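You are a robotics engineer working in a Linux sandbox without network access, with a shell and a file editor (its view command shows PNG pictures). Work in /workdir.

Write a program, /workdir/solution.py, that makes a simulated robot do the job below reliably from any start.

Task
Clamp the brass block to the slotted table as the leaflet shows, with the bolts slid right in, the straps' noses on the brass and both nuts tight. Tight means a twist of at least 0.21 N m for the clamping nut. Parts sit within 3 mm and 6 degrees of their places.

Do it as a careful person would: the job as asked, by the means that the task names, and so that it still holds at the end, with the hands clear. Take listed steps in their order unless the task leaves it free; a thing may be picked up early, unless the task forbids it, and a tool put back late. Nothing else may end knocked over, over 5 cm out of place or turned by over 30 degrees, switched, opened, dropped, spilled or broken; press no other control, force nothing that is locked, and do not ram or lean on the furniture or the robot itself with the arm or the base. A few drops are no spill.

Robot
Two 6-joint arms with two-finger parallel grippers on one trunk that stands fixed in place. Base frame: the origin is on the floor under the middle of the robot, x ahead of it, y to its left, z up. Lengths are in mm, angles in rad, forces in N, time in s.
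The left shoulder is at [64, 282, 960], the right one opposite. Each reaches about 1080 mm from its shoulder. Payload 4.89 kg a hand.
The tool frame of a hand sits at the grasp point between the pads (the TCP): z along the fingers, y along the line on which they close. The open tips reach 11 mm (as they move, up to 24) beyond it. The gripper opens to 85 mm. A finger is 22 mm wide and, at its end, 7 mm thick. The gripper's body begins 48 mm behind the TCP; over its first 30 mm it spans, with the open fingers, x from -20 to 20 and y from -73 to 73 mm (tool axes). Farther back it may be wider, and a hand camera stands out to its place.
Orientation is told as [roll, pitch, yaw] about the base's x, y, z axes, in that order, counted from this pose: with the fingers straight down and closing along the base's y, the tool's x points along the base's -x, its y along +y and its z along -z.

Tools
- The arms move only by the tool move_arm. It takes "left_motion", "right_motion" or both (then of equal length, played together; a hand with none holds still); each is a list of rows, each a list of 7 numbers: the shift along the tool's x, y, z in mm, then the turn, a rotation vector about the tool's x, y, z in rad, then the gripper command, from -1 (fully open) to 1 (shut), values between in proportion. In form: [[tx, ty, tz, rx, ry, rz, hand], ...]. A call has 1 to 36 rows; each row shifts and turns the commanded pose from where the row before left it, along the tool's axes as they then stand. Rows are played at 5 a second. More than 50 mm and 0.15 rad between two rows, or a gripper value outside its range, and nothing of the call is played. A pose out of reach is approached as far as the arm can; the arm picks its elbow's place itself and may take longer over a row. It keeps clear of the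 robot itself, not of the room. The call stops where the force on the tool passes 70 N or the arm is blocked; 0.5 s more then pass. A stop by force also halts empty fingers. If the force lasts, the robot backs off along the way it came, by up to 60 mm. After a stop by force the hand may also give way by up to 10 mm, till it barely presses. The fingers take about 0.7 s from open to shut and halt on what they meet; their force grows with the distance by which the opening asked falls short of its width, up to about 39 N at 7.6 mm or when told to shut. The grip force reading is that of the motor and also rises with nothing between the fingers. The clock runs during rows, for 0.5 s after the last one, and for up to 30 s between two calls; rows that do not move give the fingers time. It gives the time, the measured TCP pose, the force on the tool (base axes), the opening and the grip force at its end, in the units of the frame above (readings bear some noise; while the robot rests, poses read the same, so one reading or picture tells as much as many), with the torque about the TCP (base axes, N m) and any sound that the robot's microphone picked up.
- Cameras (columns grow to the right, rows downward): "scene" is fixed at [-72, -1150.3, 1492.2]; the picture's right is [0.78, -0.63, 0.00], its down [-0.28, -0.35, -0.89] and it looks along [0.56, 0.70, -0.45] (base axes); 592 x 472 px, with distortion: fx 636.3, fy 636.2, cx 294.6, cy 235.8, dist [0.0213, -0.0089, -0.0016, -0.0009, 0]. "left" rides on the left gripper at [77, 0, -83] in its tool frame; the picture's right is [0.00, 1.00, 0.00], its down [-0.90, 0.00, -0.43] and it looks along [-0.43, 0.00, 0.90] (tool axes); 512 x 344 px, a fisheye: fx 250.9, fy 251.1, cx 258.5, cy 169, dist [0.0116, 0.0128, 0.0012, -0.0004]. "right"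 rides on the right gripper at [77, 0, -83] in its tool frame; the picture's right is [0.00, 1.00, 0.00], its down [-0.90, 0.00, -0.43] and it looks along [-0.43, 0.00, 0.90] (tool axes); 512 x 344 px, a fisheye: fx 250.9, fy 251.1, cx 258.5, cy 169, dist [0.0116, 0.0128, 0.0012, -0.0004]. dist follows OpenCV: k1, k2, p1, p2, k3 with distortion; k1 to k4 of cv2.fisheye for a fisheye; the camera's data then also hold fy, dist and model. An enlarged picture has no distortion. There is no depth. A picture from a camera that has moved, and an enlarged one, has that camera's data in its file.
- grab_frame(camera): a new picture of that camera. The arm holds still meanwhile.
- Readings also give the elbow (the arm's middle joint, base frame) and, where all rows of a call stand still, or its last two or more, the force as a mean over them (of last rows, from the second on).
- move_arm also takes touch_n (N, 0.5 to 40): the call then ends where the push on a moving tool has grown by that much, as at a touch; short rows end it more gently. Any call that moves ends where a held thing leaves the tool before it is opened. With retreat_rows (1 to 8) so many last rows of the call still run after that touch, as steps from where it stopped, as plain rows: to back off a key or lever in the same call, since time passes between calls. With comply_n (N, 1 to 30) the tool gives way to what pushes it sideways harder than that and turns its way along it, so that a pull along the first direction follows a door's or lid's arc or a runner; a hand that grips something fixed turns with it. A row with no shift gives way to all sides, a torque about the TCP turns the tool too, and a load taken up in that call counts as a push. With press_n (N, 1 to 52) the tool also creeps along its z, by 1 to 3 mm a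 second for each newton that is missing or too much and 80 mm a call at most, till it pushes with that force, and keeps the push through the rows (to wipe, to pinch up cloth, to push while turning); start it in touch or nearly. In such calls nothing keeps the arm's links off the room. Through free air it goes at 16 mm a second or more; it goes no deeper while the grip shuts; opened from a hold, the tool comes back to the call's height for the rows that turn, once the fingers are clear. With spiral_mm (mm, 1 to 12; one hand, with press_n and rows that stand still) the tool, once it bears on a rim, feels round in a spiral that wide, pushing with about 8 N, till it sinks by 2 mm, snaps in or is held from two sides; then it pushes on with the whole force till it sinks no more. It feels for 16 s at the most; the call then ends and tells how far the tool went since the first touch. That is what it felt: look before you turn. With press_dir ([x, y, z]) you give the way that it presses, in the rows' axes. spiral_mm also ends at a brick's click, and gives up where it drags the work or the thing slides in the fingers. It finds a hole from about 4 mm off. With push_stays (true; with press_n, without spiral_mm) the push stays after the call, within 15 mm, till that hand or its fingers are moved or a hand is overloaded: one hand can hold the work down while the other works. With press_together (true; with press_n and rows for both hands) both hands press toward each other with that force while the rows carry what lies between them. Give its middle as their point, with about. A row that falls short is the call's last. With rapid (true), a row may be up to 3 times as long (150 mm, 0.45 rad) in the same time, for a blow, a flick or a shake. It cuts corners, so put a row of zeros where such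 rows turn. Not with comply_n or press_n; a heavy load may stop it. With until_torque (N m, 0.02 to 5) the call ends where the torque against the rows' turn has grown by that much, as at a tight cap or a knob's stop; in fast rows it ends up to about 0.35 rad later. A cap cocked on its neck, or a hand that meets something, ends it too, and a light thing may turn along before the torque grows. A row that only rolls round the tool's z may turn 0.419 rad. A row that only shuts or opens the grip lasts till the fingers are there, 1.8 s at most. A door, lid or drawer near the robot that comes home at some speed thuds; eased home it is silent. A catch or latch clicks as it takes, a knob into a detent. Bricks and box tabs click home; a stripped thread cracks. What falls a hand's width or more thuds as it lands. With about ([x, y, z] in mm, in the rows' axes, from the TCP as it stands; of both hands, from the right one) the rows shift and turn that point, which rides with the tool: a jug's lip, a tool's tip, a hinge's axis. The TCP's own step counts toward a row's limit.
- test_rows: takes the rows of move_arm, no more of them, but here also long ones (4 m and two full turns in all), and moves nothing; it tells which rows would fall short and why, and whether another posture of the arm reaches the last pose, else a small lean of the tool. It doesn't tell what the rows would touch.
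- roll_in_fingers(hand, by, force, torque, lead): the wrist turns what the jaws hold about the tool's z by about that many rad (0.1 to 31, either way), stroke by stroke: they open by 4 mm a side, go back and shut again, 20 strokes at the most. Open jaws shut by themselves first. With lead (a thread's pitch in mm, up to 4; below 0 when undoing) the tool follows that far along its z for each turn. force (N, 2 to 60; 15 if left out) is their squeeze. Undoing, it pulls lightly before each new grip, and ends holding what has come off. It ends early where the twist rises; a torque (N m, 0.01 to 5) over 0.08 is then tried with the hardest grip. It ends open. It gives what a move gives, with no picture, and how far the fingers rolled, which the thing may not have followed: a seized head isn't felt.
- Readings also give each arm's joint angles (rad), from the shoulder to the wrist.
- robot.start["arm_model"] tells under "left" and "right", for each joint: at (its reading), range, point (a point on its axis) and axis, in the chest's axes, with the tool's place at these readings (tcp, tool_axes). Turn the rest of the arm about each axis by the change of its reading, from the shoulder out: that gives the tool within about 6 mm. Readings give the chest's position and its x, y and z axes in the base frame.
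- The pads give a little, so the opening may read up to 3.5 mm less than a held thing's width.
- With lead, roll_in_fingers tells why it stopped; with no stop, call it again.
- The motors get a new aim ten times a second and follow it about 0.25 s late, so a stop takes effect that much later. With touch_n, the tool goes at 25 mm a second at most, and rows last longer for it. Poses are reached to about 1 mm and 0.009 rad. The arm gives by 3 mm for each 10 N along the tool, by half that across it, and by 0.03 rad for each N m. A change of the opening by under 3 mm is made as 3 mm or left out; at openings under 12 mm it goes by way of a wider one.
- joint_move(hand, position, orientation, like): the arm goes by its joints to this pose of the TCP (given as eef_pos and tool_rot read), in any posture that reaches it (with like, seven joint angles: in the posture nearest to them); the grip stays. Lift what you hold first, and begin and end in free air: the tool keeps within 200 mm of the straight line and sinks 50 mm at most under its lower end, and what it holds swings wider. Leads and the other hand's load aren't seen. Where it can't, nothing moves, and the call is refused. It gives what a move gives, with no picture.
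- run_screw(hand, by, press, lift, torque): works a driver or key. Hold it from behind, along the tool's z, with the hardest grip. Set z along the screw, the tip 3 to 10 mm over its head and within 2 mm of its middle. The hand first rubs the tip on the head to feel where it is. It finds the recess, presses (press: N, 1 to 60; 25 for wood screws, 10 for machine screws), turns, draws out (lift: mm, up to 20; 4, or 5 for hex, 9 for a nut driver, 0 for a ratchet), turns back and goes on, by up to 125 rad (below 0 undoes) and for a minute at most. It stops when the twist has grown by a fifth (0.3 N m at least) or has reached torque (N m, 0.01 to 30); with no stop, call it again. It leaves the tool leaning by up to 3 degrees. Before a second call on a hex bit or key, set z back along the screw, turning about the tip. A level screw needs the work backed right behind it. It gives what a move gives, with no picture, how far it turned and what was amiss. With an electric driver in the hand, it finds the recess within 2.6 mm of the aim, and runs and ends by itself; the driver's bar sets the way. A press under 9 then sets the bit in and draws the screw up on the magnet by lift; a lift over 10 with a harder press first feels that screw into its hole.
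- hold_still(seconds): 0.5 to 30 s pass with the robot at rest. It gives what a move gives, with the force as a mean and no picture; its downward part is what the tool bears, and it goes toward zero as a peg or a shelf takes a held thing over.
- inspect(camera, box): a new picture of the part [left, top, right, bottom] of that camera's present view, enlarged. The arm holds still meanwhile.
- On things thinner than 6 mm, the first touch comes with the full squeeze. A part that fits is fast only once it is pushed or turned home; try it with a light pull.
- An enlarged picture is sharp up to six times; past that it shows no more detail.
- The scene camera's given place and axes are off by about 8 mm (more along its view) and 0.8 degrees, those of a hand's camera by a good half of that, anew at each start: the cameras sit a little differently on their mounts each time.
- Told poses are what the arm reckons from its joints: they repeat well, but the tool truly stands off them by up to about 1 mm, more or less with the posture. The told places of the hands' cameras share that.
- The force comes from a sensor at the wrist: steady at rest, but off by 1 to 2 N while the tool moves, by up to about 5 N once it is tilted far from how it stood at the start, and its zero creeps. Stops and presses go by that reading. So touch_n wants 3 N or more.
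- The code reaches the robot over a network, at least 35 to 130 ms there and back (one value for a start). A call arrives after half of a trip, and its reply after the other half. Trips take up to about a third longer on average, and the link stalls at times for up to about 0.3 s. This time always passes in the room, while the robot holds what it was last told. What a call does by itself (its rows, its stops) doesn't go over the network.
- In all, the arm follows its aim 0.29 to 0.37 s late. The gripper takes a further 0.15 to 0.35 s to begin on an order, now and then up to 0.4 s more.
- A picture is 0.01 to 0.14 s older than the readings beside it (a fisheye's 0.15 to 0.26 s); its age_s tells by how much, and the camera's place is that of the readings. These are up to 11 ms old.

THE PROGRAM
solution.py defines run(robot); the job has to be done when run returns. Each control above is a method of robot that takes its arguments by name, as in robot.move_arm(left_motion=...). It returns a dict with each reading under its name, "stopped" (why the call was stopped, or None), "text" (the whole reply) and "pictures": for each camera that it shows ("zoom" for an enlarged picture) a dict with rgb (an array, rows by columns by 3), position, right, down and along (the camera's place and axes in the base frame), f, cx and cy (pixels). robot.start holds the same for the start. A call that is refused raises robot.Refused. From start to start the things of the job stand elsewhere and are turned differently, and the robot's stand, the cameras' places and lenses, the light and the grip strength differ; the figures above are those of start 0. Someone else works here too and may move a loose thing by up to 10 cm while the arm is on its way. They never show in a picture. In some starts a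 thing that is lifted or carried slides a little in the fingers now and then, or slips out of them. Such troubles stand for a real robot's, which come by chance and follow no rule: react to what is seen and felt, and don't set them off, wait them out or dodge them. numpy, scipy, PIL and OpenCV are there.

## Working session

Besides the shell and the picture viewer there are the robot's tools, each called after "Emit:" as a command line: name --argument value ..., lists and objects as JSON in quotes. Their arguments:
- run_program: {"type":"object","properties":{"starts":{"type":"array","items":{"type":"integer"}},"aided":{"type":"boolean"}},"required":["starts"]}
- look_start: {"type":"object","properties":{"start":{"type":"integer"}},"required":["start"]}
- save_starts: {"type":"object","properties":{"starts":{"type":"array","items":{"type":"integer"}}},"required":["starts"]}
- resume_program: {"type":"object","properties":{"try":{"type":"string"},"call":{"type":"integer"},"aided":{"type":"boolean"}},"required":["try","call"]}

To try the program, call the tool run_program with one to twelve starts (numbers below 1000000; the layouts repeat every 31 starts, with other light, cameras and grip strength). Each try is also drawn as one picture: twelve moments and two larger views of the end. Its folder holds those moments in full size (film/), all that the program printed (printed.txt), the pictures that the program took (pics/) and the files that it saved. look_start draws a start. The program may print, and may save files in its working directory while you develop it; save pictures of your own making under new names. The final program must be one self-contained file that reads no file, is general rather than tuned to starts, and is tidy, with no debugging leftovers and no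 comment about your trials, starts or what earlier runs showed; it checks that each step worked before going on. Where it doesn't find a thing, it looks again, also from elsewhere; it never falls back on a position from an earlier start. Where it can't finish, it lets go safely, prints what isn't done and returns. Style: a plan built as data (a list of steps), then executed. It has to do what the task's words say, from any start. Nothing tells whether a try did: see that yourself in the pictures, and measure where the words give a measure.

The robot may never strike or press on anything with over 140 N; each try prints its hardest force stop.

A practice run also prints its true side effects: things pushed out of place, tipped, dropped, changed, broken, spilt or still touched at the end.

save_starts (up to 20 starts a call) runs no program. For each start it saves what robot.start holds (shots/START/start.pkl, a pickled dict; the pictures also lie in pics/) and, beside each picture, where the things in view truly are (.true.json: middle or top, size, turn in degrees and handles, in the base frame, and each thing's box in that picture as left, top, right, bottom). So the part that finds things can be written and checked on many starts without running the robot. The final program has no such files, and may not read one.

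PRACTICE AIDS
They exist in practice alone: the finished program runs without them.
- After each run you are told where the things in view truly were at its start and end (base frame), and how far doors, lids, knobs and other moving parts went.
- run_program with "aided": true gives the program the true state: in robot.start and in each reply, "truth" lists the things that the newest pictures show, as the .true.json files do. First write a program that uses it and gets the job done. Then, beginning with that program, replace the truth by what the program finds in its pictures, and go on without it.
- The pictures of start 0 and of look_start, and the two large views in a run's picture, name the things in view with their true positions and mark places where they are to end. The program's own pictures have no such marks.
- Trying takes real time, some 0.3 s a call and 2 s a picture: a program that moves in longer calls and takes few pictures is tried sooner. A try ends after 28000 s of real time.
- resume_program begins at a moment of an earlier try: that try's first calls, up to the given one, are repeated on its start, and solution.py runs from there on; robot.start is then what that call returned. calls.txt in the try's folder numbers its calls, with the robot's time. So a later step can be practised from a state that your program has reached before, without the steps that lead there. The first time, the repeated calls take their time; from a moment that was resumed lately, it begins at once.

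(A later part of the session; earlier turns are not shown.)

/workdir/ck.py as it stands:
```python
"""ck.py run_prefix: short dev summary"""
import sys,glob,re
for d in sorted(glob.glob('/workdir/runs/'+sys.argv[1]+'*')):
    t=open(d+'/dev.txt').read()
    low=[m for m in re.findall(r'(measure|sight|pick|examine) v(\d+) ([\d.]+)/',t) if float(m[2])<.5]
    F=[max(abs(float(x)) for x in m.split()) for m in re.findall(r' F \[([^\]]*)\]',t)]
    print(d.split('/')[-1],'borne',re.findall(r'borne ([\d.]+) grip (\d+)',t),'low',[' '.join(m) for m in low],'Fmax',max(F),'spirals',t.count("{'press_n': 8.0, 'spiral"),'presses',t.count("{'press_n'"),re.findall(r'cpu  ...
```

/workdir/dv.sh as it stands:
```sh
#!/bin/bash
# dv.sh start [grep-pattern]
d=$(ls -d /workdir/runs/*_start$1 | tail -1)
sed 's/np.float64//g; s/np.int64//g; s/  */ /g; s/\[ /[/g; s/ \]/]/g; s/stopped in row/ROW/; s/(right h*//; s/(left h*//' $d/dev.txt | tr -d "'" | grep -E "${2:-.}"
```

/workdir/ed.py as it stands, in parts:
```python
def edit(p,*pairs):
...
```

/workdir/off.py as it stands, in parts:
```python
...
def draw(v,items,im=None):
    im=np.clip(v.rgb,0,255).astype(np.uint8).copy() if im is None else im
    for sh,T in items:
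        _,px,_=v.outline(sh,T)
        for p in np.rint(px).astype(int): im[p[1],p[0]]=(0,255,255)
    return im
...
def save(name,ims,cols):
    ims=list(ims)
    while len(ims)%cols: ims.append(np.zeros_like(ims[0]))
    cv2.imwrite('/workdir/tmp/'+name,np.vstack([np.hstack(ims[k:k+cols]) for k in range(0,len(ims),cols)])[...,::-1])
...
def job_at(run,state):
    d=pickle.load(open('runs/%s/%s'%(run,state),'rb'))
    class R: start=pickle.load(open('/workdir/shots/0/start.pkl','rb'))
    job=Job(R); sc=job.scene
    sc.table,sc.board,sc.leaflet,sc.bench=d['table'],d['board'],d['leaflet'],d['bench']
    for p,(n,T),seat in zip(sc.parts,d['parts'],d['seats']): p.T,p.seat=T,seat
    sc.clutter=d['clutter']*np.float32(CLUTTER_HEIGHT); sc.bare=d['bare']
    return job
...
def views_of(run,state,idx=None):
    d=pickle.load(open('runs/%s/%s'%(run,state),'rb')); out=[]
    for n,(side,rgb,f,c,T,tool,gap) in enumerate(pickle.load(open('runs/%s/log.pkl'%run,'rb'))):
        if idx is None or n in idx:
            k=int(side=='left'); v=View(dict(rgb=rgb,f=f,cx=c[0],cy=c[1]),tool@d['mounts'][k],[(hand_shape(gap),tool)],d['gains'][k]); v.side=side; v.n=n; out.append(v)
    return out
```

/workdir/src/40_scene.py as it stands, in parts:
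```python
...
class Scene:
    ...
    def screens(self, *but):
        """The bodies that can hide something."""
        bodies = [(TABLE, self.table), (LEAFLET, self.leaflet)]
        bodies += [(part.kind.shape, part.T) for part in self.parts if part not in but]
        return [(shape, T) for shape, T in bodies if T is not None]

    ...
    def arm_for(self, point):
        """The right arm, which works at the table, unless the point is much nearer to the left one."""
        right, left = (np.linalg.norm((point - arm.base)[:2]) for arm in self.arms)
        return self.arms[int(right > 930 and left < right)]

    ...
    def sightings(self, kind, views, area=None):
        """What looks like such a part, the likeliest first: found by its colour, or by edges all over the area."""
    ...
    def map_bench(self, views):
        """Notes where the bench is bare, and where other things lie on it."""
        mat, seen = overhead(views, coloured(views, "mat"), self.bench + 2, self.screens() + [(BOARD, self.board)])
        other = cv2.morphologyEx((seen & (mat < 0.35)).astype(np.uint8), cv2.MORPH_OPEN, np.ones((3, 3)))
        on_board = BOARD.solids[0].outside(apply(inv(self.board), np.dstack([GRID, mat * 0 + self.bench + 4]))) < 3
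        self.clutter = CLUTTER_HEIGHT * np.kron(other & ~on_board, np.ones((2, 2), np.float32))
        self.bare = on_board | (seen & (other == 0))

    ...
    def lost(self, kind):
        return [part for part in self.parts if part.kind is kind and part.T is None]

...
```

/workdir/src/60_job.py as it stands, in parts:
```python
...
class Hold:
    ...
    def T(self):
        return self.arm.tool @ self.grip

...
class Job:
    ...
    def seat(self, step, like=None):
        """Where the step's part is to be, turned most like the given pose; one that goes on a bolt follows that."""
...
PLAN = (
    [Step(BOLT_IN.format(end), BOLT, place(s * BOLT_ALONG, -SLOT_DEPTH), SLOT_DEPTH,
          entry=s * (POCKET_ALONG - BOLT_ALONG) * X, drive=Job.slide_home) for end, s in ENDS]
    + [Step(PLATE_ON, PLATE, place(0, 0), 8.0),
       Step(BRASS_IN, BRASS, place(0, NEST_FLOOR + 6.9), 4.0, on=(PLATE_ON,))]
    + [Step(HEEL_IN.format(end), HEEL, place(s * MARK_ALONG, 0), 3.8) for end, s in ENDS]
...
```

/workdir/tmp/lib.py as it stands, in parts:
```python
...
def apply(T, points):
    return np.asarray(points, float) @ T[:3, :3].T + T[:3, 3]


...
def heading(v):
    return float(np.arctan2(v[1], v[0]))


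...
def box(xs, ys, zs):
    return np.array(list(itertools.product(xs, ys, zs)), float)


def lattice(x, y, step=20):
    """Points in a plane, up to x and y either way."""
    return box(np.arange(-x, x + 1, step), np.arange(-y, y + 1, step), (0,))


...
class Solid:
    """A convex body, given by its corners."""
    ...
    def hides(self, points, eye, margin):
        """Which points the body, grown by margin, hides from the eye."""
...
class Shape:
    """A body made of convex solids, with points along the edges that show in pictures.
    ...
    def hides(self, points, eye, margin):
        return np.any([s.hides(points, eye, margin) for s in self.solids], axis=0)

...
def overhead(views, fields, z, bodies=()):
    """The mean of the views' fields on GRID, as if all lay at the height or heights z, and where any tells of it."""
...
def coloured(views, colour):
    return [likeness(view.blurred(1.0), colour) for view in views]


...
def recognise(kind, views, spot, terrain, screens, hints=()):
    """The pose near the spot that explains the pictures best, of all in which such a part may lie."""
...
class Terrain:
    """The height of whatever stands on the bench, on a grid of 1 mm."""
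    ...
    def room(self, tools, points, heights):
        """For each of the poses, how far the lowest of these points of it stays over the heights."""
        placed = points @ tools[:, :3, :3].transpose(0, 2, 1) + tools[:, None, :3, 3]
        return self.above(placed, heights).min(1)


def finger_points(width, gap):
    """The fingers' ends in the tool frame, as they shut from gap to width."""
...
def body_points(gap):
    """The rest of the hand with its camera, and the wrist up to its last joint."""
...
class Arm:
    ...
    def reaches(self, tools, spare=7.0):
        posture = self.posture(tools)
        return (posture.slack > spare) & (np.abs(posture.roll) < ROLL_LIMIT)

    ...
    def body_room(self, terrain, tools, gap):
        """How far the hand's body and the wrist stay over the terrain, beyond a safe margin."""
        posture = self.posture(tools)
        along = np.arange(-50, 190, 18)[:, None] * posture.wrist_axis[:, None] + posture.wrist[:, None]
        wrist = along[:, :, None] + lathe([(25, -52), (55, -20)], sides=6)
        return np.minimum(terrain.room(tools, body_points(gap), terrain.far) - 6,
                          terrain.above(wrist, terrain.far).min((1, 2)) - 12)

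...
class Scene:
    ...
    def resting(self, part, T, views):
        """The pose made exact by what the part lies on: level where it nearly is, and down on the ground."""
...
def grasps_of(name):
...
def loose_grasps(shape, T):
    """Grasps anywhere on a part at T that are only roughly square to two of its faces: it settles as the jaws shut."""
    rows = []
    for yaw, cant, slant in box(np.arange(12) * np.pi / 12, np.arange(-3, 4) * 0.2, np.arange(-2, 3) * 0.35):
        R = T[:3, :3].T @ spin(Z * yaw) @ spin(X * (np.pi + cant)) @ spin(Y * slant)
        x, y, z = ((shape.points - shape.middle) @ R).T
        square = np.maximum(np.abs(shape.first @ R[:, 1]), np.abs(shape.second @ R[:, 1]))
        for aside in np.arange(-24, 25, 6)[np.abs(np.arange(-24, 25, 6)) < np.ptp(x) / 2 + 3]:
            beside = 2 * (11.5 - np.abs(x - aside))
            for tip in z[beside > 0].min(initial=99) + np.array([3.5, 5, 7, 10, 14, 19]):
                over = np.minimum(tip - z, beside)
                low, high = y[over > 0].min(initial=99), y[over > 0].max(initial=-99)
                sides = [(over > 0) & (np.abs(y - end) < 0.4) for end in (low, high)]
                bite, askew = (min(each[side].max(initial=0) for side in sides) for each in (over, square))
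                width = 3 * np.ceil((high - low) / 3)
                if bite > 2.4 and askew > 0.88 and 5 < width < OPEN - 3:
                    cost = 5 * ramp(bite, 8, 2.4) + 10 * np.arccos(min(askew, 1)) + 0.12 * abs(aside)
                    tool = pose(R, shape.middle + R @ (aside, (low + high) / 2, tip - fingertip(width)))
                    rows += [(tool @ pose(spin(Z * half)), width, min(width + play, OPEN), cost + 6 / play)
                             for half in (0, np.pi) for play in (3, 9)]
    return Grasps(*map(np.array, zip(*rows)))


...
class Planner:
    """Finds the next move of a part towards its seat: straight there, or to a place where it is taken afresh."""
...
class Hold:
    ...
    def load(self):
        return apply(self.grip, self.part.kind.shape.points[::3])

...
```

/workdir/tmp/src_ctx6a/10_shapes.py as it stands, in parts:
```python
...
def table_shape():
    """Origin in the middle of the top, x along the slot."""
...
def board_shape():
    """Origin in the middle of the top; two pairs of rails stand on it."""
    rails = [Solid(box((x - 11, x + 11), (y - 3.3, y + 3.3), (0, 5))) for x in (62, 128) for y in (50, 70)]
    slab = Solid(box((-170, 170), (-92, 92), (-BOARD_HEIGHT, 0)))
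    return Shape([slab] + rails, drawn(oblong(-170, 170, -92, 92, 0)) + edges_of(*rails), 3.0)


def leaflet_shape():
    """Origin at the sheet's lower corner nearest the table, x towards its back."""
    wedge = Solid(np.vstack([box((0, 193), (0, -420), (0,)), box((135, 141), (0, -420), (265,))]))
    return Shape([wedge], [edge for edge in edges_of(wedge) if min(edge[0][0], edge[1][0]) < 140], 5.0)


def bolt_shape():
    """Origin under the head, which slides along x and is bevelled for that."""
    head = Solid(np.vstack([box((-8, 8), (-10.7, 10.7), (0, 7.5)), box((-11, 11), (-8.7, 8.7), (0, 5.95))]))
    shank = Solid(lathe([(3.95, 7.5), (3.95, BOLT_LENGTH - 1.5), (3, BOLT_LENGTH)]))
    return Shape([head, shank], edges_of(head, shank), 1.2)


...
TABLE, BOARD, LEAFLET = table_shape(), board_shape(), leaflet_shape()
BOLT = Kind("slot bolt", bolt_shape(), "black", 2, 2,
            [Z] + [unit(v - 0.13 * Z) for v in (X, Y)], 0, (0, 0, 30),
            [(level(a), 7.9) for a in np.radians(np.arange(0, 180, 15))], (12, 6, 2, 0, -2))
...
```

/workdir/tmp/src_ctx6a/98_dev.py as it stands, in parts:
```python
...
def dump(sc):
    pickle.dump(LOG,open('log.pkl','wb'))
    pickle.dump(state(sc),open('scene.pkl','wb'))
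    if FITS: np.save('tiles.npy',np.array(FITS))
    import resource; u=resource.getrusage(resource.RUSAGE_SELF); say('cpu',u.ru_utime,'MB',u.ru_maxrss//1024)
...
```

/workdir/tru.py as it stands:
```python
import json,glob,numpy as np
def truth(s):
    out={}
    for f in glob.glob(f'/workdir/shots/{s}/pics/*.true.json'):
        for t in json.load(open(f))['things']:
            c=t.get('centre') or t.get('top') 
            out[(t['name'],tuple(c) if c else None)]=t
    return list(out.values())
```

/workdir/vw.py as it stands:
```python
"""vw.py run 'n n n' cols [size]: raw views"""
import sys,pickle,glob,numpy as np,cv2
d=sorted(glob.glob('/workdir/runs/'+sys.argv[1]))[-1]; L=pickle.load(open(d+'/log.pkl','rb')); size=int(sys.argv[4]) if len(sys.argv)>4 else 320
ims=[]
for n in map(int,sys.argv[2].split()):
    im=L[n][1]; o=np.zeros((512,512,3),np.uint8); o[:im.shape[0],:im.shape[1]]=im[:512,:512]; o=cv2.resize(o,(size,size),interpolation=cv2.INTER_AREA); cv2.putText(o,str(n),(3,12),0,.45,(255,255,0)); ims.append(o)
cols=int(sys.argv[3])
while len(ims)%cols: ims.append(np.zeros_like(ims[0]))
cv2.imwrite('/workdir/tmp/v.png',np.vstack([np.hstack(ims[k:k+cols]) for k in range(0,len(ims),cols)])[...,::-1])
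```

Emit:
run_program --starts '[31,45,48,49,50,67]'

```text
start 31: the program ran to its end; ended at 1340 s after 472 calls; force stops 0; side effects: none; picture: runs/033_start31/film.png
truly, at the start (base frame, mm): slotted table middle [800.0, -187.0, 797.0], turned -87.0 degrees; nest plate middle [797.0, 267.0, 796.0], turned 127.0 degrees; brass block middle [704.0, 296.0, 794.0], turned 180.0 degrees; slot bolt middle [807.0, 81.0, 818.0], turned -90.0 degrees; heel block middle [884.0, 136.0, 803.0], turned 81.0 degrees; strap clamp middle [772.0, 170.0, 794.0], turned 90.0 degrees; slot bolt middle [811.0, -6.0, 818.0], turned -85.0 degrees; heel block middle [866.0, 15.0, 805.0], turned -90.0 degrees; strap clamp middle [842.0, 161.0, 794.0], turned -90.0 degrees; clamping nut middle [692.0, 110.0, 786.0], turned -43.0 degrees; clamping nut middle [691.0, -42.0, 786.0], turned -28.0 degrees; leaflet middle [798.0, -555.0, 913.0], turned -90.0 degrees; digital scale tare button middle [959.0, -280.0, 799.0], slid to -0.0 (shut 0.0, open 2.0); steel gear middle [980.0, -365.0, 789.0], turned -90.0 degrees; large screwdriver middle [794.0, 592.0, 792.0], turned -112.0 degrees; job card middle [955.0, -485.0, 781.0], turned -96.0 degrees
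truly, at the end (base frame, mm): slotted table middle [800.0, -187.0, 797.0], turned -87.0 degrees; nest plate middle [797.0, 267.0, 796.0], turned 127.0 degrees; brass block middle [704.0, 296.0, 794.0], turned 180.0 degrees; slot bolt middle [816.0, -347.0, 789.0], turned -79.0 degrees; heel block middle [884.0, 136.0, 803.0], turned 81.0 degrees; strap clamp middle [772.0, 170.0, 794.0], turned 90.0 degrees; slot bolt middle [797.0, -137.0, 824.0], turned -87.0 degrees; heel block middle [866.0, 15.0, 805.0], turned -90.0 degrees; strap clamp middle [842.0, 161.0, 794.0], turned -90.0 degrees; clamping nut middle [692.0, 110.0, 786.0], turned -43.0 degrees; clamping nut middle [691.0, -42.0, 786.0], turned -28.0 degrees; leaflet middle [798.0, -555.0, 913.0], turned -90.0 degrees; large screwdriver middle [794.0, 592.0, 792.0], turned -112.0 degrees
truly, parts that move: digital scale tare button slides from 0 (shut) to 2 (open) mm: -0 at the start, -0 to -0 on the way, -0 at the end; drill lever turns from 0 (shut) to 72 (open) degrees: -0 at the start, -0 to -0 on the way, -0 at the end; drill switch turns from 0 (shut) to 24 (open) degrees: 0 at the start, 0 to 0 on the way, 0 at the end; table clamp screw turns from 0 (shut) to 360 (open) degrees: 0 at the start, 0 to 0 on the way, 0 at the end
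Trying again to slide the second bolt in: the right arm was stopped on its way (stopped in row 32 (right hand): the held thing left the tool; the commanded pose is now the measured one).
Trying again to slide the second bolt in: the slot bolt is not in the fingers.
Trying again to slide the second bolt in: no slot bolt is to be seen.
Giving up: no slot bolt is to be seen.
Not done: slide the second bolt in; set the nest plate on the pins; lay the brass in the nest; stand the first heel block at its marks; stand the second heel block at its marks; lay the first strap on; lay the second strap on; screw the first nut tight; screw the second nut tight.

start 45: the program ran to its end; ended at 1464 s after 791 calls; force stops 0; side effects: none; picture: runs/033_start45/film.png
truly, at the start (base frame, mm): slotted table middle [860.0, -206.0, 797.0], turned -103.0 degrees; nest plate middle [939.0, 190.0, 795.0], turned -101.0 degrees; brass block middle [779.0, 277.0, 796.0], turned -141.0 degrees; slot bolt middle [832.0, 74.0, 818.0], turned -93.0 degrees; heel block middle [913.0, 121.0, 803.0], turned -70.0 degrees; strap clamp middle [801.0, 164.0, 794.0], turned 87.0 degrees; slot bolt middle [829.0, 8.0, 818.0], turned -93.0 degrees; heel block middle [905.0, -34.0, 803.0], turned 63.0 degrees; strap clamp middle [871.0, 152.0, 794.0], turned -93.0 degrees; clamping nut middle [763.0, 70.0, 795.0], turned 114.0 degrees; clamping nut middle [770.0, -16.0, 795.0], turned 97.0 degrees; clamp set board middle [835.0, 136.0, 787.0], turned -93.0 degrees; large screwdriver middle [844.0, 592.0, 792.0], turned -112.0 degrees; t-handle key middle [895.0, 534.0, 784.0], turned -35.0 degrees
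truly, at the end (base frame, mm): slotted table middle [860.0, -206.0, 797.0], turned -103.0 degrees; nest plate middle [860.0, -205.0, 813.0], turned -102.0 degrees; brass block middle [860.0, -205.0, 824.0], turned 77.0 degrees; slot bolt middle [849.0, -255.0, 824.0], turned 77.0 degrees; heel block middle [842.0, -285.0, 817.0], turned -103.0 degrees; strap clamp middle [849.0, -259.0, 836.0], turned -103.0 degrees; slot bolt middle [871.0, -156.0, 824.0], turned -101.0 degrees; heel block middle [878.0, -126.0, 817.0], turned 77.0 degrees; strap clamp middle [872.0, -152.0, 836.0], turned 77.0 degrees; clamping nut middle [849.0, -255.0, 847.0], turned -50.0 degrees; clamping nut middle [871.0, -156.0, 847.0], turned 40.0 degrees; leaflet middle [850.0, -575.0, 913.0], turned -90.0 degrees
truly, parts that move: drill lever turns from 0 (shut) to 72 (open) degrees: -0 at the start, -0 to -0 on the way, -0 at the end; digital scale tare button slides from 0 (shut) to 2 (open) mm: -0 at the start, -0 to -0 on the way, -0 at the end; drill switch turns from 0 (shut) to 24 (open) degrees: 0 at the start, 0 to 0 on the way, 0 at the end; table clamp screw turns from 0 (shut) to 360 (open) degrees: 0 at the start, 0 to 0 on the way, 0 at the end
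The brass block is clamped.

start 48: the program ran to its end; ended at 1952 s after 1085 calls; force stops 0; side effects: none; picture: runs/033_start48/film.png
truly, at the start (base frame, mm): slotted table middle [794.0, -198.0, 797.0], turned -92.0 degrees; nest plate middle [928.0, 280.0, 796.0], turned -179.0 degrees; brass block middle [743.0, 319.0, 793.0], turned 121.0 degrees; slot bolt middle [852.0, 67.0, 818.0], turned 20.0 degrees; heel block middle [949.0, 126.0, 796.0], turned 134.0 degrees; strap clamp middle [807.0, 161.0, 794.0], turned 90.0 degrees; slot bolt middle [859.0, -8.0, 818.0], turned 138.0 degrees; heel block middle [904.0, -32.0, 803.0], turned -19.0 degrees; strap clamp middle [877.0, 152.0, 794.0], turned -90.0 degrees; clamping nut middle [760.0, 118.0, 795.0], turned -91.0 degrees; clamping nut middle [776.0, -44.0, 791.0], turned 92.0 degrees
truly, at the end (base frame, mm): slotted table middle [794.0, -198.0, 797.0], turned -92.0 degrees; nest plate middle [794.0, -198.0, 813.0], turned 88.0 degrees; brass block middle [795.0, -198.0, 824.0], turned -92.0 degrees; slot bolt middle [796.0, -148.0, 824.0], turned 89.0 degrees; heel block middle [796.0, -117.0, 817.0], turned -92.0 degrees; strap clamp middle [795.0, -144.0, 836.0], turned 88.0 degrees; slot bolt middle [792.0, -249.0, 824.0], turned 90.0 degrees; heel block middle [791.0, -281.0, 817.0], turned -92.0 degrees; strap clamp middle [792.0, -253.0, 836.0], turned -91.0 degrees; clamping nut middle [796.0, -148.0, 847.0], turned -145.0 degrees; clamping nut middle [792.0, -249.0, 847.0], turned 95.0 degrees; leaflet middle [825.0, -562.0, 913.0], turned -88.0 degrees
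truly, parts that move: drill lever turns from 0 (shut) to 72 (open) degrees: -0 at the start, -0 to -0 on the way, -0 at the end; digital scale tare button slides from 0 (shut) to 2 (open) mm: -0 at the start, -0 to -0 on the way, -0 at the end; table clamp screw turns from 0 (shut) to 360 (open) degrees: 0 at the start, 0 to 0 on the way, 0 at the end
Trying again to set the nest plate on the pins: the nest plate has slid too far in the fingers.
Trying again to stand the second heel block at its marks: the left arm was stopped on its way (stopped in row 7 (left hand): the held thing left the tool; the commanded pose is now the measured one).
Trying again to lay the first strap on: the strap clamp has slid too far in the fingers.
The brass block is clamped.

start 49: the program ran to its end; ended at 1684 s after 882 calls; force stops 0; side effects: none; picture: runs/033_start49/film.png
truly, at the start (base frame, mm): slotted table middle [820.0, -299.0, 797.0], turned -80.0 degrees; nest plate middle [919.0, 216.0, 795.0], turned 115.0 degrees; brass block middle [810.0, 169.0, 796.0], turned 175.0 degrees; slot bolt middle [842.0, -27.0, 818.0], turned -90.0 degrees; heel block middle [958.0, -22.0, 790.0], turned -2.0 degrees; strap clamp middle [807.0, 62.0, 794.0], turned 90.0 degrees; slot bolt middle [842.0, -93.0, 818.0], turned -90.0 degrees; heel block middle [915.0, -160.0, 790.0], turned -123.0 degrees; strap clamp middle [877.0, 52.0, 794.0], turned -90.0 degrees; clamping nut middle [760.0, -15.0, 795.0], turned -70.0 degrees; clamping nut middle [782.0, -93.0, 795.0], turned -90.0 degrees; large screwdriver middle [844.0, 493.0, 792.0], turned -112.0 degrees; clamp set board middle [842.0, 35.0, 787.0], turned -90.0 degrees; t-handle key middle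 [895.0, 435.0, 784.0], turned -35.0 degrees; tailstock handwheel middle [826.0, 612.0, 883.0], turned to -0.0 degrees (shut 0.0, open 360.0); small screwdriver middle [839.0, 556.0, 786.0], turned -128.0 degrees
truly, at the end (base frame, mm): slotted table middle [820.0, -299.0, 797.0], turned -80.0 degrees; nest plate middle [820.0, -299.0, 813.0], turned 100.0 degrees; brass block middle [820.0, -299.0, 824.0], turned 100.0 degrees; slot bolt middle [829.0, -348.0, 824.0], turned 100.0 degrees; heel block middle [834.0, -378.0, 817.0], turned 100.0 degrees; strap clamp middle [830.0, -352.0, 836.0], turned -79.0 degrees; slot bolt middle [811.0, -249.0, 824.0], turned -79.0 degrees; heel block middle [805.0, -217.0, 817.0], turned 100.0 degrees; strap clamp middle [810.0, -244.0, 836.0], turned 100.0 degrees; clamping nut middle [829.0, -348.0, 847.0], turned 129.0 degrees; clamping nut middle [811.0, -249.0, 847.0], turned -167.0 degrees; tailstock handwheel middle [826.0, 612.0, 883.0], turned to -0.0 degrees (shut 0.0, open 360.0); feed handwheel middle [762.0, 630.0, 815.0], turned to 0.0 degrees (shut 0.0, open 360.0); large screwdriver middle [844.0, 493.0, 792.0], turned -112.0 degrees
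truly, parts that move: tailstock handwheel turns from 0 (shut) to 360 (open) degrees: -0 at the start, -0 to -0 on the way, -0 at the end; feed handwheel turns from 0 (shut) to 360 (open) degrees: 0 at the start, 0 to 0 on the way, 0 at the end; digital scale tare button slides from 0 (shut) to 2 (open) mm: -0 at the start, -0 to -0 on the way, -0 at the end; drill switch turns from 0 (shut) to 24 (open) degrees: 0 at the start, 0 to 0 on the way, 0 at the end; drill lever turns from 0 (shut) to 72 (open) degrees: -0 at the start, -0 to -0 on the way, -0 at the end; table clamp screw turns from 0 (shut) to 360 (open) degrees: 0 at the start, 0 to 0 on the way, 0 at the end
Trying again to set the nest plate on the pins: the right arm was stopped on its way (stopped in row 5 (right hand): the held thing left the tool; the commanded pose is now the measured one).
The brass block is clamped.

start 50: the program ran to its end; ended at 1420 s after 788 calls; force stops 0; side effects: none; picture: runs/033_start50/film.png
truly, at the start (base frame, mm): slotted table middle [712.0, -351.0, 797.0], turned -79.0 degrees; nest plate middle [808.0, 155.0, 795.0], turned 18.0 degrees; brass block middle [674.0, 159.0, 794.0], turned -20.0 degrees; slot bolt middle [760.0, -82.0, 818.0], turned -90.0 degrees; heel block middle [820.0, -82.0, 805.0], turned -90.0 degrees; strap clamp middle [725.0, 6.0, 794.0], turned 90.0 degrees; slot bolt middle [761.0, -185.0, 818.0], turned 32.0 degrees; heel block middle [816.0, -179.0, 803.0], turned 22.0 degrees; strap clamp middle [795.0, -3.0, 794.0], turned -90.0 degrees; clamping nut middle [660.0, -50.0, 791.0], turned -10.0 degrees; clamping nut middle [691.0, -171.0, 795.0], turned -123.0 degrees; digital scale tare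 button middle [909.0, -430.0, 799.0], slid to -0.0 (shut 0.0, open 2.0); leaflet middle [750.0, -725.0, 913.0], turned -90.0 degrees; clamp set board middle [760.0, -20.0, 787.0], turned -90.0 degrees
truly, at the end (base frame, mm): slotted table middle [712.0, -351.0, 797.0], turned -79.0 degrees; nest plate middle [713.0, -350.0, 813.0], turned -79.0 degrees; brass block middle [712.0, -351.0, 824.0], turned -79.0 degrees; slot bolt middle [722.0, -401.0, 824.0], turned -78.0 degrees; heel block middle [727.0, -431.0, 817.0], turned 101.0 degrees; strap clamp middle [702.0, -297.0, 836.0], turned 100.0 degrees; slot bolt middle [702.0, -301.0, 824.0], turned 101.0 degrees; heel block middle [697.0, -269.0, 817.0], turned -80.0 degrees; strap clamp middle [723.0, -405.0, 836.0], turned -78.0 degrees; clamping nut middle [722.0, -401.0, 847.0], turned -13.0 degrees; clamping nut middle [702.0, -301.0, 847.0], turned 173.0 degrees; tailstock handwheel middle [726.0, 562.0, 883.0], turned to -0.0 degrees (shut 0.0, open 360.0); feed handwheel middle [662.0, 579.0, 815.0], turned to 0.0 degrees (shut 0.0, open 360.0); large screwdriver middle [744.0, 442.0, 792.0], turned -112.0 degrees; small screwdriver middle [739.0, 506.0, 786.0], turned -128.0 degrees; swarf tangle middle [680.0, 648.0, 829.0], turned -90.0 degrees
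truly, parts that move: digital scale tare button slides from 0 (shut) to 2 (open) mm: -0 at the start, -0 to -0 on the way, -0 at the end; tailstock handwheel turns from 0 (shut) to 360 (open) degrees: -0 at the start, -0 to -0 on the way, -0 at the end; feed handwheel turns from 0 (shut) to 360 (open) degrees: 0 at the start, 0 to 0 on the way, 0 at the end; drill lever turns from 0 (shut) to 72 (open) degrees: -0 at the start, -0 to -0 on the way, -0 at the end; drill switch turns from 0 (shut) to 24 (open) degrees: 0 at the start, 0 to 0 on the way, 0 at the end; table clamp screw turns from 0 (shut) to 360 (open) degrees: 0 at the start, 0 to 0 on the way, 0 at the end
Trying again to lay the brass in the nest: the brass block is no longer where it was.
Trying again to lay the brass in the nest: the brass block is not where it was.
The brass block is clamped.

start 67: the program ran to its end; ended at 1557 s after 867 calls; force stops 0; side effects: none; picture: runs/033_start67/film.png
truly, at the start (base frame, mm): slotted table middle [775.0, -332.0, 797.0], turned -91.0 degrees; nest plate middle [871.0, 128.0, 796.0], turned -127.0 degrees; brass block middle [693.0, 93.0, 795.0], turned -175.0 degrees; slot bolt middle [787.0, -66.0, 818.0], turned -146.0 degrees; heel block middle [910.0, -8.0, 795.0], turned 110.0 degrees; strap clamp middle [757.0, 12.0, 794.0], turned 90.0 degrees; slot bolt middle [770.0, -174.0, 818.0], turned 89.0 degrees; heel block middle [899.0, -171.0, 796.0], turned 132.0 degrees; strap clamp middle [827.0, 2.0, 794.0], turned -90.0 degrees; clamping nut middle [711.0, -66.0, 795.0], turned 15.0 degrees; clamping nut middle [707.0, -164.0, 795.0], turned -80.0 degrees; clamp set board middle [792.0, -15.0, 787.0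], turned -90.0 degrees
truly, at the end (base frame, mm): slotted table middle [775.0, -332.0, 797.0], turned -91.0 degrees; nest plate middle [775.0, -332.0, 813.0], turned 89.0 degrees; brass block middle [775.0, -332.0, 824.0], turned 89.0 degrees; slot bolt middle [774.0, -382.0, 824.0], turned 87.0 degrees; heel block middle [773.0, -413.0, 817.0], turned -92.0 degrees; strap clamp middle [774.0, -386.0, 836.0], turned -90.0 degrees; slot bolt middle [776.0, -281.0, 824.0], turned 87.0 degrees; heel block middle [777.0, -251.0, 817.0], turned -92.0 degrees; strap clamp middle [776.0, -277.0, 836.0], turned 89.0 degrees; clamping nut middle [774.0, -382.0, 847.0], turned -144.0 degrees; clamping nut middle [776.0, -281.0, 847.0], turned 139.0 degrees; tailstock handwheel middle [776.0, 562.0, 883.0], turned to -0.0 degrees (shut 0.0, open 360.0); feed handwheel middle [712.0, 580.0, 815.0], turned to 0.0 degrees (shut 0.0, open 360.0); large screwdriver middle [794.0, 443.0, 792.0], turned -112.0 degrees; small screwdriver middle [789.0, 506.0, 786.0], turned -128.0 degrees; cross slide handwheel middle [634.0, 703.0, 827.0], turned to -0.0 degrees (shut 0.0, open 360.0)
truly, parts that move: tailstock handwheel turns from 0 (shut) to 360 (open) degrees: -0 at the start, -0 to -0 on the way, -0 at the end; feed handwheel turns from 0 (shut) to 360 (open) degrees: 0 at the start, 0 to 0 on the way, 0 at the end; cross slide handwheel turns from 0 (shut) to 360 (open) degrees: -0 at the start, -0 to -0 on the way, -0 at the end; drill lever turns from 0 (shut) to 72 (open) degrees: -0 at the start, -0 to -0 on the way, -0 at the end; digital scale tare button slides from 0 (shut) to 2 (open) mm: -0 at the start, -0 to -0 on the way, -0 at the end; drill switch turns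 from 0 (shut) to 24 (open) degrees: 0 at the start, 0 to 0 on the way, 0 at the end; table clamp screw turns from 0 (shut) to 360 (open) degrees: 0 at the start, 0 to 0 on the way, 0 at the end
Trying again to stand the second heel block at its marks: the heel block is no longer where it was.
Trying again to stand the second heel block at its marks: the heel block is not where it was.
The brass block is clamped.
```

```bash
cd /workdir; python3 ck.py 033; ./dv.sh 31 | grep -v '^ review' | sed -n '/== slide the second/,$p' | cut -c1-200
```

```text
033_start31 borne [] low [] Fmax 3.0 spirals 0 presses 0 ['480'] 
033_start45 borne [('0.26', '34'), ('0.42', '35')] low [] Fmax 15.0 spirals 0 presses 0 ['77'] 
033_start48 borne [('0.24', '21'), ('0.27', '21'), ('0.24', '21'), ('0.23', '21'), ('0.26', '21')] low ['measure 21 0.27'] Fmax 13.5 spirals 0 presses 2 ['127'] 
033_start49 borne [('0.32', '38'), ('0.38', '38')] low ['measure 69 0.49'] Fmax 16.0 spirals 0 presses 0 ['101'] 
033_start50 borne [('0.33', '29'), ('0.26', '28')] low ['pick 38 0.04'] Fmax 15.7 spirals 0 presses 2 ['85'] 
033_start67 borne [('0.25', '26'), ('0.25', '26')] low ['pick 68 0.02'] Fmax 15.4 spirals 0 presses 1 ['98'] 
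== slide the second bolt in call 94 t 197.2
 resting v24 0.74/0.58 at [806.54 81.6 789.] moved [-0. 0.01 -0.] [-0. 0. 0.01]
 study slot v24 [0.74] 1s OK [806.5 81.6 818.5] [-0. 0. 1.] 
 from_rest (1.4, right, final, [802. -237. 794.] up 1.0, slant 15, 7, 21)
 pick v26 0.84/0.77 at [806.41 81.18 788.89] moved [-0.14 -0.42 -0.11] [0. 0.06 -0.24]
 #104 r 4 miss [-0.26 -0.37 0.41] [-4 -4 7] z 871.6 F [1.2 -0.7 -0.7] gap 22.0
 #105 r 3 miss [-0.22 -0.73 -0.08] [-2 -2 5] z 870.7 F [1. -0.6 -0.6] gap 22.0
 #106 r 3 miss [-0.38 -0.4 -0.07] [1 -1 2] z 871.2 F [1. 0.1 -1.] gap 22.0
 #107 r 13 {touch_n: 5.0} miss [0.1 -0.04 -0.12] [2 2 -3] z 830.5 F [1.6 -0.4 -0.2] gap 22.0
 #108 r 1 miss [0. -0.04 -0.12] [2 2 -3] z 830.5 F [1.6 -0.6 -0.2] gap 7.5
 TEXT ["right joints allow a turn about the tools z of: [1.396, -4.538]", ROW 32 and): the held thing left the tool; the commanded pose is now the measured one]
 #110 r 33 ROW 32 miss [0. 0. 0.] [0 0 0] z 896.8 F [1.4 1.7 -0.5] gap 0.0
!! TROUBLE the right arm was stopped on its way (ROW 32 and): the held thing left the tool; the commanded pose is now the measured one) call 110
== slide the second bolt in call 128 t 266.2
 found 0 v33-35 7s sl807,-278
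 resting v36 0.73/0.66 at [807.88 -278.84 806.] moved [0.03 -0.03 -0.] [0. 0. -0.13]
 study slot v36 [0.74] 1s OK [807.9 -278.8 835.5] [0. 0. 1.] 
 resting v38 0.69/0.63 at [807.84 -279.08 806.01] moved [0.03 -0.01 0.] [0. -0. 0.22]
 study slot v38 [0.73] 1s OK [807.8 -279.1 835.5] [-0. -0. 1.] 
 from_rest (1.3, right, final, [802. -237. 794.] up 1.0, slant 15, 7, 21)
 pick v40 0.78/0.70 at [807.88 -279.34 806.06] moved [0.05 -0.26 0.06] [0.02 -0.02 -0.1]
 #153 r 4 miss [-0.47 0.44 -0.37] [0 6 0] z 888.0 F [3. 1. -0.1] gap 22.3
 #154 r 3 miss [-0.24 0.18 -0.53] [-4 5 0] z 888.2 F [1.5 0.9 -0.3] gap 22.3
 #155 r 3 miss [-0.71 0.43 0.] [-1 -1 -2] z 888.9 F [1.6 0.9 -0.1] gap 22.3
 #156 r 13 {touch_n: 5.0} miss [-0.12 0.16 0.1] [3 -6 -2] z 847.9 F [1.5 0.4 -0.7] gap 22.3
 #157 r 1 miss [-0.12 0.16 0.1] [3 -6 -2] z 847.9 F [1.4 0.3 -0.1] gap 7.5
 measure v41 0.81/0.65 at [804.56 -296.24 855.63] moved [0.15 0.09 -0.03] [-0.37 -0.16 -0.27]
 measure [7.68 0.22 41.39]
 sight v42 0.84/0.73 at [800.06 -187.15 806.] moved [0.61 -0.37 -0.01] [0. 0. 0.09]
 #164 r 12 {touch_n: 6.0} ROW 5 miss [0. 0. 0.] [0 0 0] z 881.5 F [1.3 0.8 0.1] gap 0.0
!! TROUBLE the slot bolt is not in the fingers call 164
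== slide the second bolt in call 183 t 381.4
 found 0 v49-51 7s sl-
 study slot v52 [0.14, 0.15, 0.21] 7s NO [983.7 -357.5 810.9] 
 found 0 v56-61 9s sl-
 found 0 v56-61 8s sl-
 study slot v62 [0.0, 0.0, 0.0] 5s NO [748.9 -279.1 807.3] 
 study slot v66 [0.18, 0.12, 0.17] 5s NO [979.4 395.9 786.5] 
 found 0 v70-75 7s sl-
 found 0 v76-84 8s sl-
 found 0 v85-93 9s sl-
 found 0 v85-93 8s sl-
 study slot v94 [None, None] 0s NO [815.1 -344.6 784.4] 
 study slot v94 [0.17, 0.14, 0.2] 5s NO [969.4 395.7 789.9] 
!! TROUBLE no slot bolt is to be seen call 339
== slide the second bolt in call 340 t 889.2
 found 0 v98-100 7s sl-
 found 0 v101-106 8s sl-
 found 0 v101-106 9s sl-
 study slot v107 [0.0, 0.0, 0.0] 5s NO [802.3 -289.3 811.1] 
 found 0 v111-116 8s sl-
 found 0 v117-125 8s sl-
 study slot v126 [0.18, 0.18, 0.21] 5s NO [930.8 3.3 789.4] 
 found 0 v130-138 9s sl-
 found 0 v130-138 9s sl-
 #472 l 3 miss [-0.2 0.4 -0.8] [7 -4 0] z 1069.2 F [-0.1 -0.1 0.] gap 85.3
cpu 480.935992 MB 481
```

```bash
cd /workdir; python3 vw.py 033_start31 '49 50 51 79 80 81' 3 420
```

```text
(no output)
```

View /workdir/tmp/v.png

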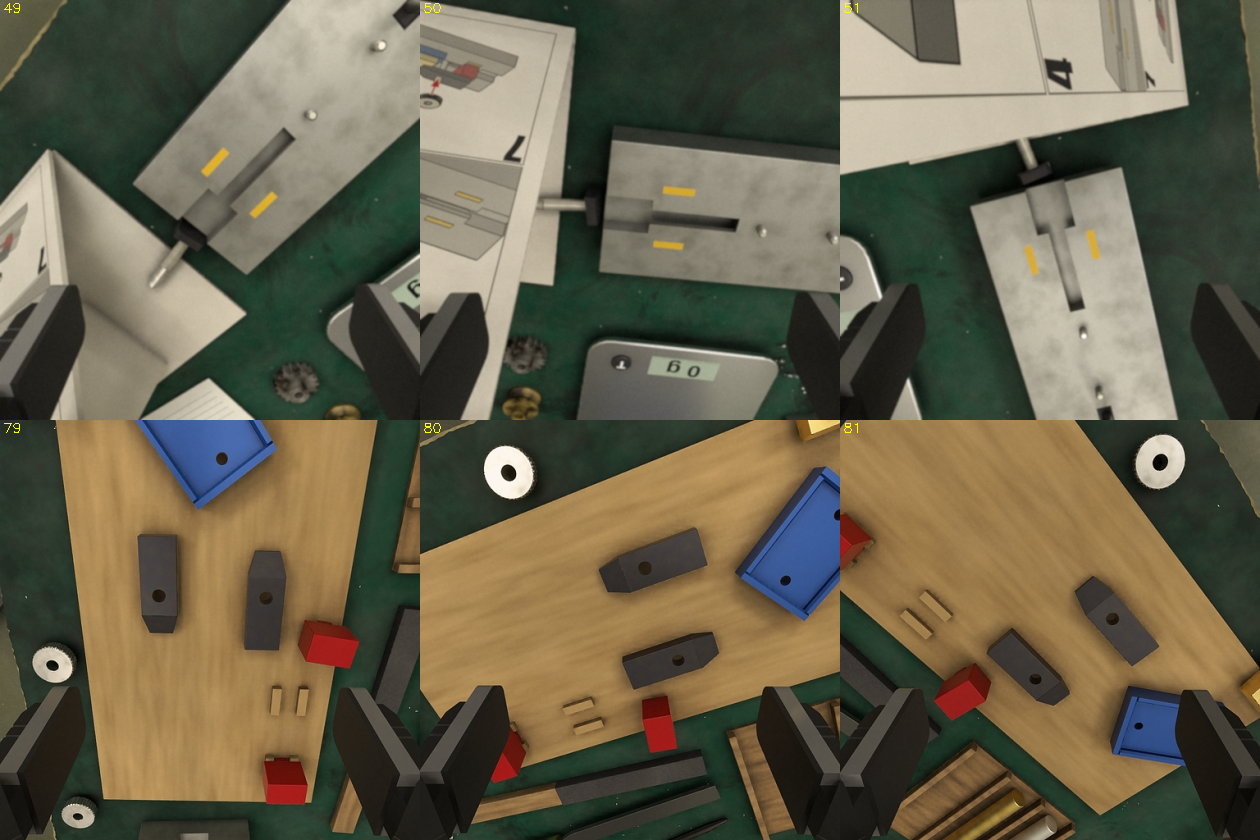

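```bash
cd /workdir; grep -n "LEAFLET\|terrain(" src/[0-8]*.py | cut -c1-170
```

```text
src/10_shapes.py:97:TABLE, BOARD, LEAFLET = table_shape(), board_shape(), leaflet_shape()
src/25_finding.py:104:            fits.append(refine(LEAFLET, T, plain, (20, 12, 6, 3), (T, np.eye(3), (30, 30, 0.1, 1e-3, 1e-3, 0.3))))
src/40_scene.py:39:        bodies = [(TABLE, self.table), (LEAFLET, self.leaflet)]
src/40_scene.py:43:    def terrain(self, *but, least=0.0, clutter=True):
src/40_scene.py:61:        path = arm.route(self.terrain(held, least=BOARD_HEIGHT + tallest), end, load)
src/40_scene.py:67:        arm.follow(arm.route(self.terrain(least=80.0), arm.home))
src/40_scene.py:76:        terrain, views = self.terrain(), []
src/40_scene.py:88:                if not LEAFLET.hides(around, apply(inv(self.leaflet), eye), 2.0).any():
src/40_scene.py:119:        correction, fit = calibrate(shape, T, views + earlier, [(LEAFLET, self.leaflet)])
src/40_scene.py:156:        terrain, screens = self.terrain(clutter=False), self.screens()
src/40_scene.py:160:            fixed = [(LEAFLET, self.leaflet)] + [(TABLE, self.table)] * (kind is NUT)
src/40_scene.py:298:        terrain = self.terrain(part, clutter=False)
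src/40_scene.py:307:        arm, terrain, screens = self.arm_for(spot), self.terrain(part), self.screens(part)
src/50_planning.py:87:        self.terrain = scene.terrain(part, clutter=clutter)
src/60_job.py:65:        room = self.arm.body_room(scene.terrain(hold.part), tools, hold.width + 8)
src/60_job.py:414:        terrain, tip = scene.terrain(hold.part), fingertip(arm.gap)
```

```bash
cd /workdir; python3 - <<'E'
from ed import edit
edit('10_shapes.py',('''def bolt_shape():''','''def sheet_shape():
    """What the leaflet hides: one sees into the end of its stand."""
    sheet = Solid(np.vstack([box((0, 8), (0, -420), (0,)), box((135, 143), (0, -420), (265,))]))
    return Shape([sheet, Solid(np.clip(leaflet_shape().corners, None, (999, -70, 999)))], [], 5.0)


def bolt_shape():'''),
('''TABLE, BOARD, LEAFLET = table_shape(), board_shape(), leaflet_shape()''','''TABLE, BOARD, LEAFLET, SHEET = table_shape(), board_shape(), leaflet_shape(), sheet_shape()'''))
edit('40_scene.py',
('''        bodies = [(TABLE, self.table), (LEAFLET, self.leaflet)]
''','''        bodies = [(TABLE, self.table), (SHEET, self.leaflet)]
'''),
('''    def terrain(self, *but, least=0.0, clutter=True):
        board = [] if self.board is None else [(BOARD, self.board)]
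        return Terrain(self.bench, self.screens(*but) + board, np.maximum(self.clutter * clutter, least))
''','''    def supports(self, *but):
        """The bodies on which a part can lie."""
        bodies = self.screens(*but) + [(BOARD, self.board)]
        return [(shape, T) for shape, T in bodies if shape is not SHEET and T is not None]

    def ground(self, *but):
        return Terrain(self.bench, self.supports(*but))

    def terrain(self, *but, least=0.0, clutter=True):
        """All that the hand has to keep clear of."""
        bodies = self.supports(*but) + [(LEAFLET, self.leaflet)]
        return Terrain(self.bench, bodies, np.maximum(self.clutter * clutter, least))
'''),
('if not LEAFLET.hides(around','if not SHEET.hides(around'),
('''        terrain, screens = self.terrain(clutter=False), self.screens()
''','''        terrain, screens = self.ground(), self.screens()
'''),
('fixed = [(LEAFLET, self.leaflet)]','fixed = [(SHEET, self.leaflet)]'),
('''        mat, seen = overhead(views, coloured(views, "mat"), self.bench + 2, self.screens() + [(BOARD, self.board)])
''','''        mat, seen = overhead(views, coloured(views, "mat"), self.bench + 2, self.supports() + [(LEAFLET, self.leaflet)])
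'''),
('''        terrain = self.terrain(part, clutter=False)
''','''        terrain = self.ground(part)
'''),
('self.arm_for(spot), self.terrain(part), self','self.arm_for(spot), self.ground(part), self'))
E
cat > t17.py <<'E'
from off import *
run='033_start31'; st='state183.pkl'
job=job_at(run,st); sc=job.scene
print(sc.leaflet[:3,3],heading(sc.leaflet[:3,0]))
vs=views_of(run,st,[49,50,51])
part=sc.lost(BOLT)[0]
for area in (None,np.array([804,-296,800.])+lattice(70,70)):
    t=time.process_time(); fits=sc.sightings(BOLT,vs,area); print([(round(f.score,2),f.T[:3,3].round()) for f in fits[:4]],time.process_time()-t)
    if fits and fits[0].score>.3: part.T=fits[0].T
save('v.png',[draw(v,[(BOLT.shape,part.T),(LEAFLET,sc.leaflet)]) for v in vs[:2]],2)
step=PLAN[1]
for clutter in (True,False):
  for way in (Planner.from_rest,Planner.anyhow):
    m=way(Planner(sc,part,step,job.seat(step),clutter)); print(clutter,way.__name__,m and (m.cost,m.arm.side,m.final,m.width,m.opening,m.grasp[:3,3],(part.T@m.grasp)[:3,2]))
E
python3 t17.py
```

```text
[ 702.61 -344.36  780.02] -0.0034340187843788146
[(np.float64(0.52), array([ 810., -318.,  791.])), (np.float64(0.27), array([ 962., -363.,  792.])), (np.float64(0.06), array([ 798., -286.,  817.])), (np.float64(0.16), array([ 956., -288.,  788.]))] 7.035688654
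[(np.float64(0.0), array([ 837., -322.,  794.])), (np.float64(0.02), array([ 817., -349.,  785.])), (np.float64(0.0), array([ 876., -335.,  794.])), (np.float64(0.0), array([ 760., -346.,  788.]))] 17.094894614
True from_rest None
True anyhow None
False from_rest None
False anyhow None
```

View /workdir/tmp/v.png

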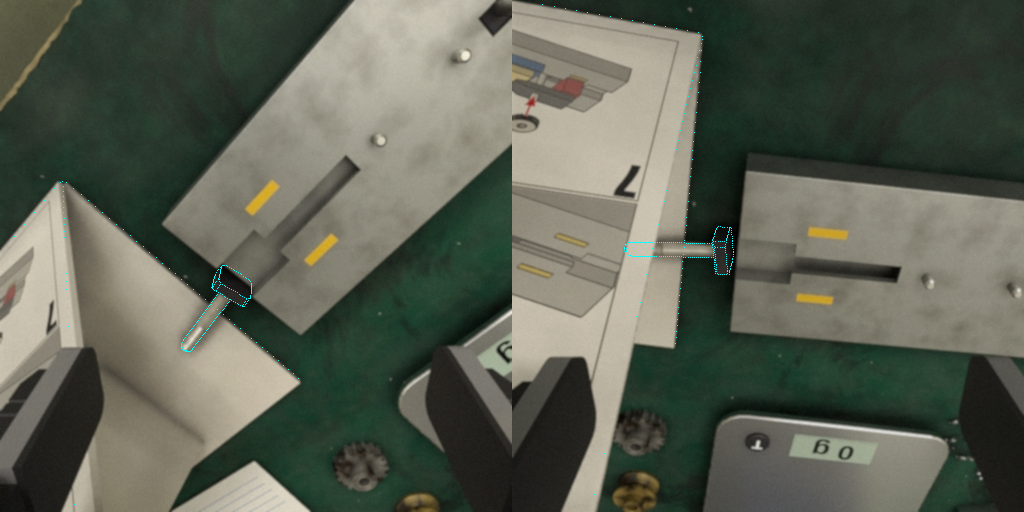

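```bash
cd /workdir; cat > t18.py <<'E'
from off import *
run='033_start31'; st='state183.pkl'
job=job_at(run,st); sc=job.scene
vs=views_of(run,st,[49,50,51]); part=sc.lost(BOLT)[0]
part.T=recognise(BOLT,vs,np.array([810,-322,791.]),sc.ground(),sc.screens()).T; part.T=sc.resting(part,part.T,vs); print(part.T)
pickle.dump(part.T,open('tmp/boltT.pkl','wb'))
ter=sc.terrain(part,clutter=False)
for name,g in (('loose',loose_grasps(BOLT.shape,part.T)),('std',grasps_of(BOLT.name))):
  tools=part.T@g.tools
  for arm in sc.arms:
    f=np.array([ter.room(T[None],finger_points(w,o),ter.near)[0] for T,w,o in zip(tools,g.widths,g.openings)])
    r=arm.reaches(tools); 
    hb=np.array([ter.room(T[None],body_points(o),ter.far)[0]-6 for T,o in zip(tools,g.openings)])
    b=np.array([arm.body_room(ter,T[None],o)[0] for T,o in zip(tools,g.openings)])
    print(name,arm.side,len(tools),'fingers',(f>.8).sum(),'reach',r.sum(),'hand',(hb>0).sum(),'body',(b>0).sum(),'f&r',((f>.8)&r).sum(),'f&hand',((f>.8)&(hb>0)).sum(),'r&b',(r&(b>0)).sum())
    for k in np.flatnonzero(r&(b>0))[:6]: print('  ',tools[k][:3,2],tools[k][:3,1],apply(tools[k],(0,0,24)),g.widths[k],f[k].round(1))
E
python3 t18.py
```

```text
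[[   0.01   -0.98    0.18  810.16]
 [  -0.07   -0.18   -0.98 -318.4 ]
 [   1.     -0.     -0.07  791.49]
 [   0.      0.      0.      1.  ]]
loose right 8284 fingers 24 reach 6984 hand 64 body 32 f&r 24 f&hand 0 r&b 32
   [ 0.17 -0.62 -0.76] [0.97 0.26 0.  ] [ 812.63 -328.88  802.09] 24.0 -7.9
   [ 0.17 -0.62 -0.76] [0.97 0.26 0.  ] [ 812.63 -328.88  802.09] 24.0 -7.9
   [ 0.17 -0.62 -0.76] [-0.97 -0.26 -0.  ] [ 812.63 -328.88  802.09] 24.0 -7.9
   [ 0.17 -0.62 -0.76] [-0.97 -0.26 -0.  ] [ 812.63 -328.88  802.09] 24.0 -7.9
   [ 0.17 -0.62 -0.76] [0.97 0.26 0.  ] [ 813.11 -330.75  799.79] 24.0 -6.3
   [ 0.17 -0.62 -0.76] [0.97 0.26 0.  ] [ 813.11 -330.75  799.79] 24.0 -6.3
loose left 8284 fingers 24 reach 222 hand 64 body 64 f&r 0 f&hand 0 r&b 8
   [ 0.32 -0.56 -0.76] [0.87 0.5  0.  ] [ 814.39 -328.52  800.04] 24.0 -165.8
   [ 0.32 -0.56 -0.76] [0.87 0.5  0.  ] [ 814.39 -328.52  800.04] 24.0 -165.8
   [ 0.32 -0.56 -0.76] [0.87 0.5  0.  ] [ 812.09 -324.55  796.18] 24.0 -15.1
   [ 0.32 -0.56 -0.76] [0.87 0.5  0.  ] [ 812.09 -324.55  796.18] 24.0 -15.1
   [ 0.32 -0.56 -0.76] [0.87 0.5  0.  ] [ 813.45 -326.74  793.12] 24.0 -18.2
   [ 0.32 -0.56 -0.76] [0.87 0.5  0.  ] [ 813.45 -326.74  793.12] 24.0 -164.9
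std right 3120 fingers 0 reach 1188 hand 0 body 0 f&r 0 f&hand 0 r&b 0
std left 3120 fingers 0 reach 0 hand 0 body 0 f&r 0 f&hand 0 r&b 0
```

```bash
cd /workdir; cat > t18.py <<'E'
from off import *
import lib,inspect as I
run='033_start31'; st='state183.pkl'
job=job_at(run,st); sc=job.scene
part=sc.lost(BOLT)[0]; part.T=pickle.load(open('tmp/boltT.pkl','rb'))
ter=sc.terrain(part,clutter=False)
s=I.getsource(lib.loose_grasps).replace('np.arange(-2, 3) * 0.35','np.arange(-5, 6) * 0.15')
exec(s,lib.__dict__)
t=time.process_time(); g=lib.loose_grasps(BOLT.shape,part.T); print(time.process_time()-t)
tools=part.T@g.tools; arm=sc.arms[0]
f=np.array([ter.room(T[None],finger_points(w,o),ter.near)[0] for T,w,o in zip(tools,g.widths,g.openings)])
r=arm.reaches(tools); idx=np.flatnonzero((f>.8)&r); print(len(tools),len(idx))
for n in (21,13,7,1):
    ter.far=cv2.dilate(ter.top,np.ones((n,n)))
    b=np.array([arm.body_room(ter,tools[k][None],g.openings[k])[0] for k in idx]); print(n,(b>0).sum())
    for k in idx[b>0][:3]: print('  ',tools[k][:3,2],tools[k][:3,1],apply(tools[k],(0,0,24)),g.widths[k],f[k].round(1),g.costs[k])
E
python3 t18.py
```

```text
1.7032406590000002
18476 74
21 6
   [-0.   -0.56 -0.83] [ 1. -0.  0.] [ 810.91 -332.54  800.36] 24.0 1.5 7.687415895736113
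   [-0.   -0.56 -0.83] [ 1. -0.  0.] [ 810.91 -332.54  800.36] 24.0 1.5 6.35408256240278
   [-0.   -0.56 -0.83] [ 1. -0.  0.] [ 810.91 -334.8   797.06] 24.0 6.4 6.63593951536916
13 8
   [-0.   -0.56 -0.83] [ 1. -0.  0.] [ 810.91 -332.54  800.36] 24.0 1.5 7.687415895736113
   [-0.   -0.56 -0.83] [ 1. -0.  0.] [ 810.91 -332.54  800.36] 24.0 1.5 6.35408256240278
   [-0.   -0.56 -0.83] [ 1. -0.  0.] [ 810.91 -334.8   797.06] 24.0 6.4 6.63593951536916
7 8
   [-0.   -0.56 -0.83] [ 1. -0.  0.] [ 810.91 -332.54  800.36] 24.0 1.5 7.687415895736113
   [-0.   -0.56 -0.83] [ 1. -0.  0.] [ 810.91 -332.54  800.36] 24.0 1.5 6.35408256240278
   [-0.   -0.56 -0.83] [ 1. -0.  0.] [ 810.91 -334.8   797.06] 24.0 6.4 6.63593951536916
1 8
   [-0.   -0.56 -0.83] [ 1. -0.  0.] [ 810.91 -332.54  800.36] 24.0 1.5 7.687415895736113
   [-0.   -0.56 -0.83] [ 1. -0.  0.] [ 810.91 -332.54  800.36] 24.0 1.5 6.35408256240278
   [-0.   -0.56 -0.83] [ 1. -0.  0.] [ 810.91 -334.8   797.06] 24.0 6.4 6.63593951536916
```

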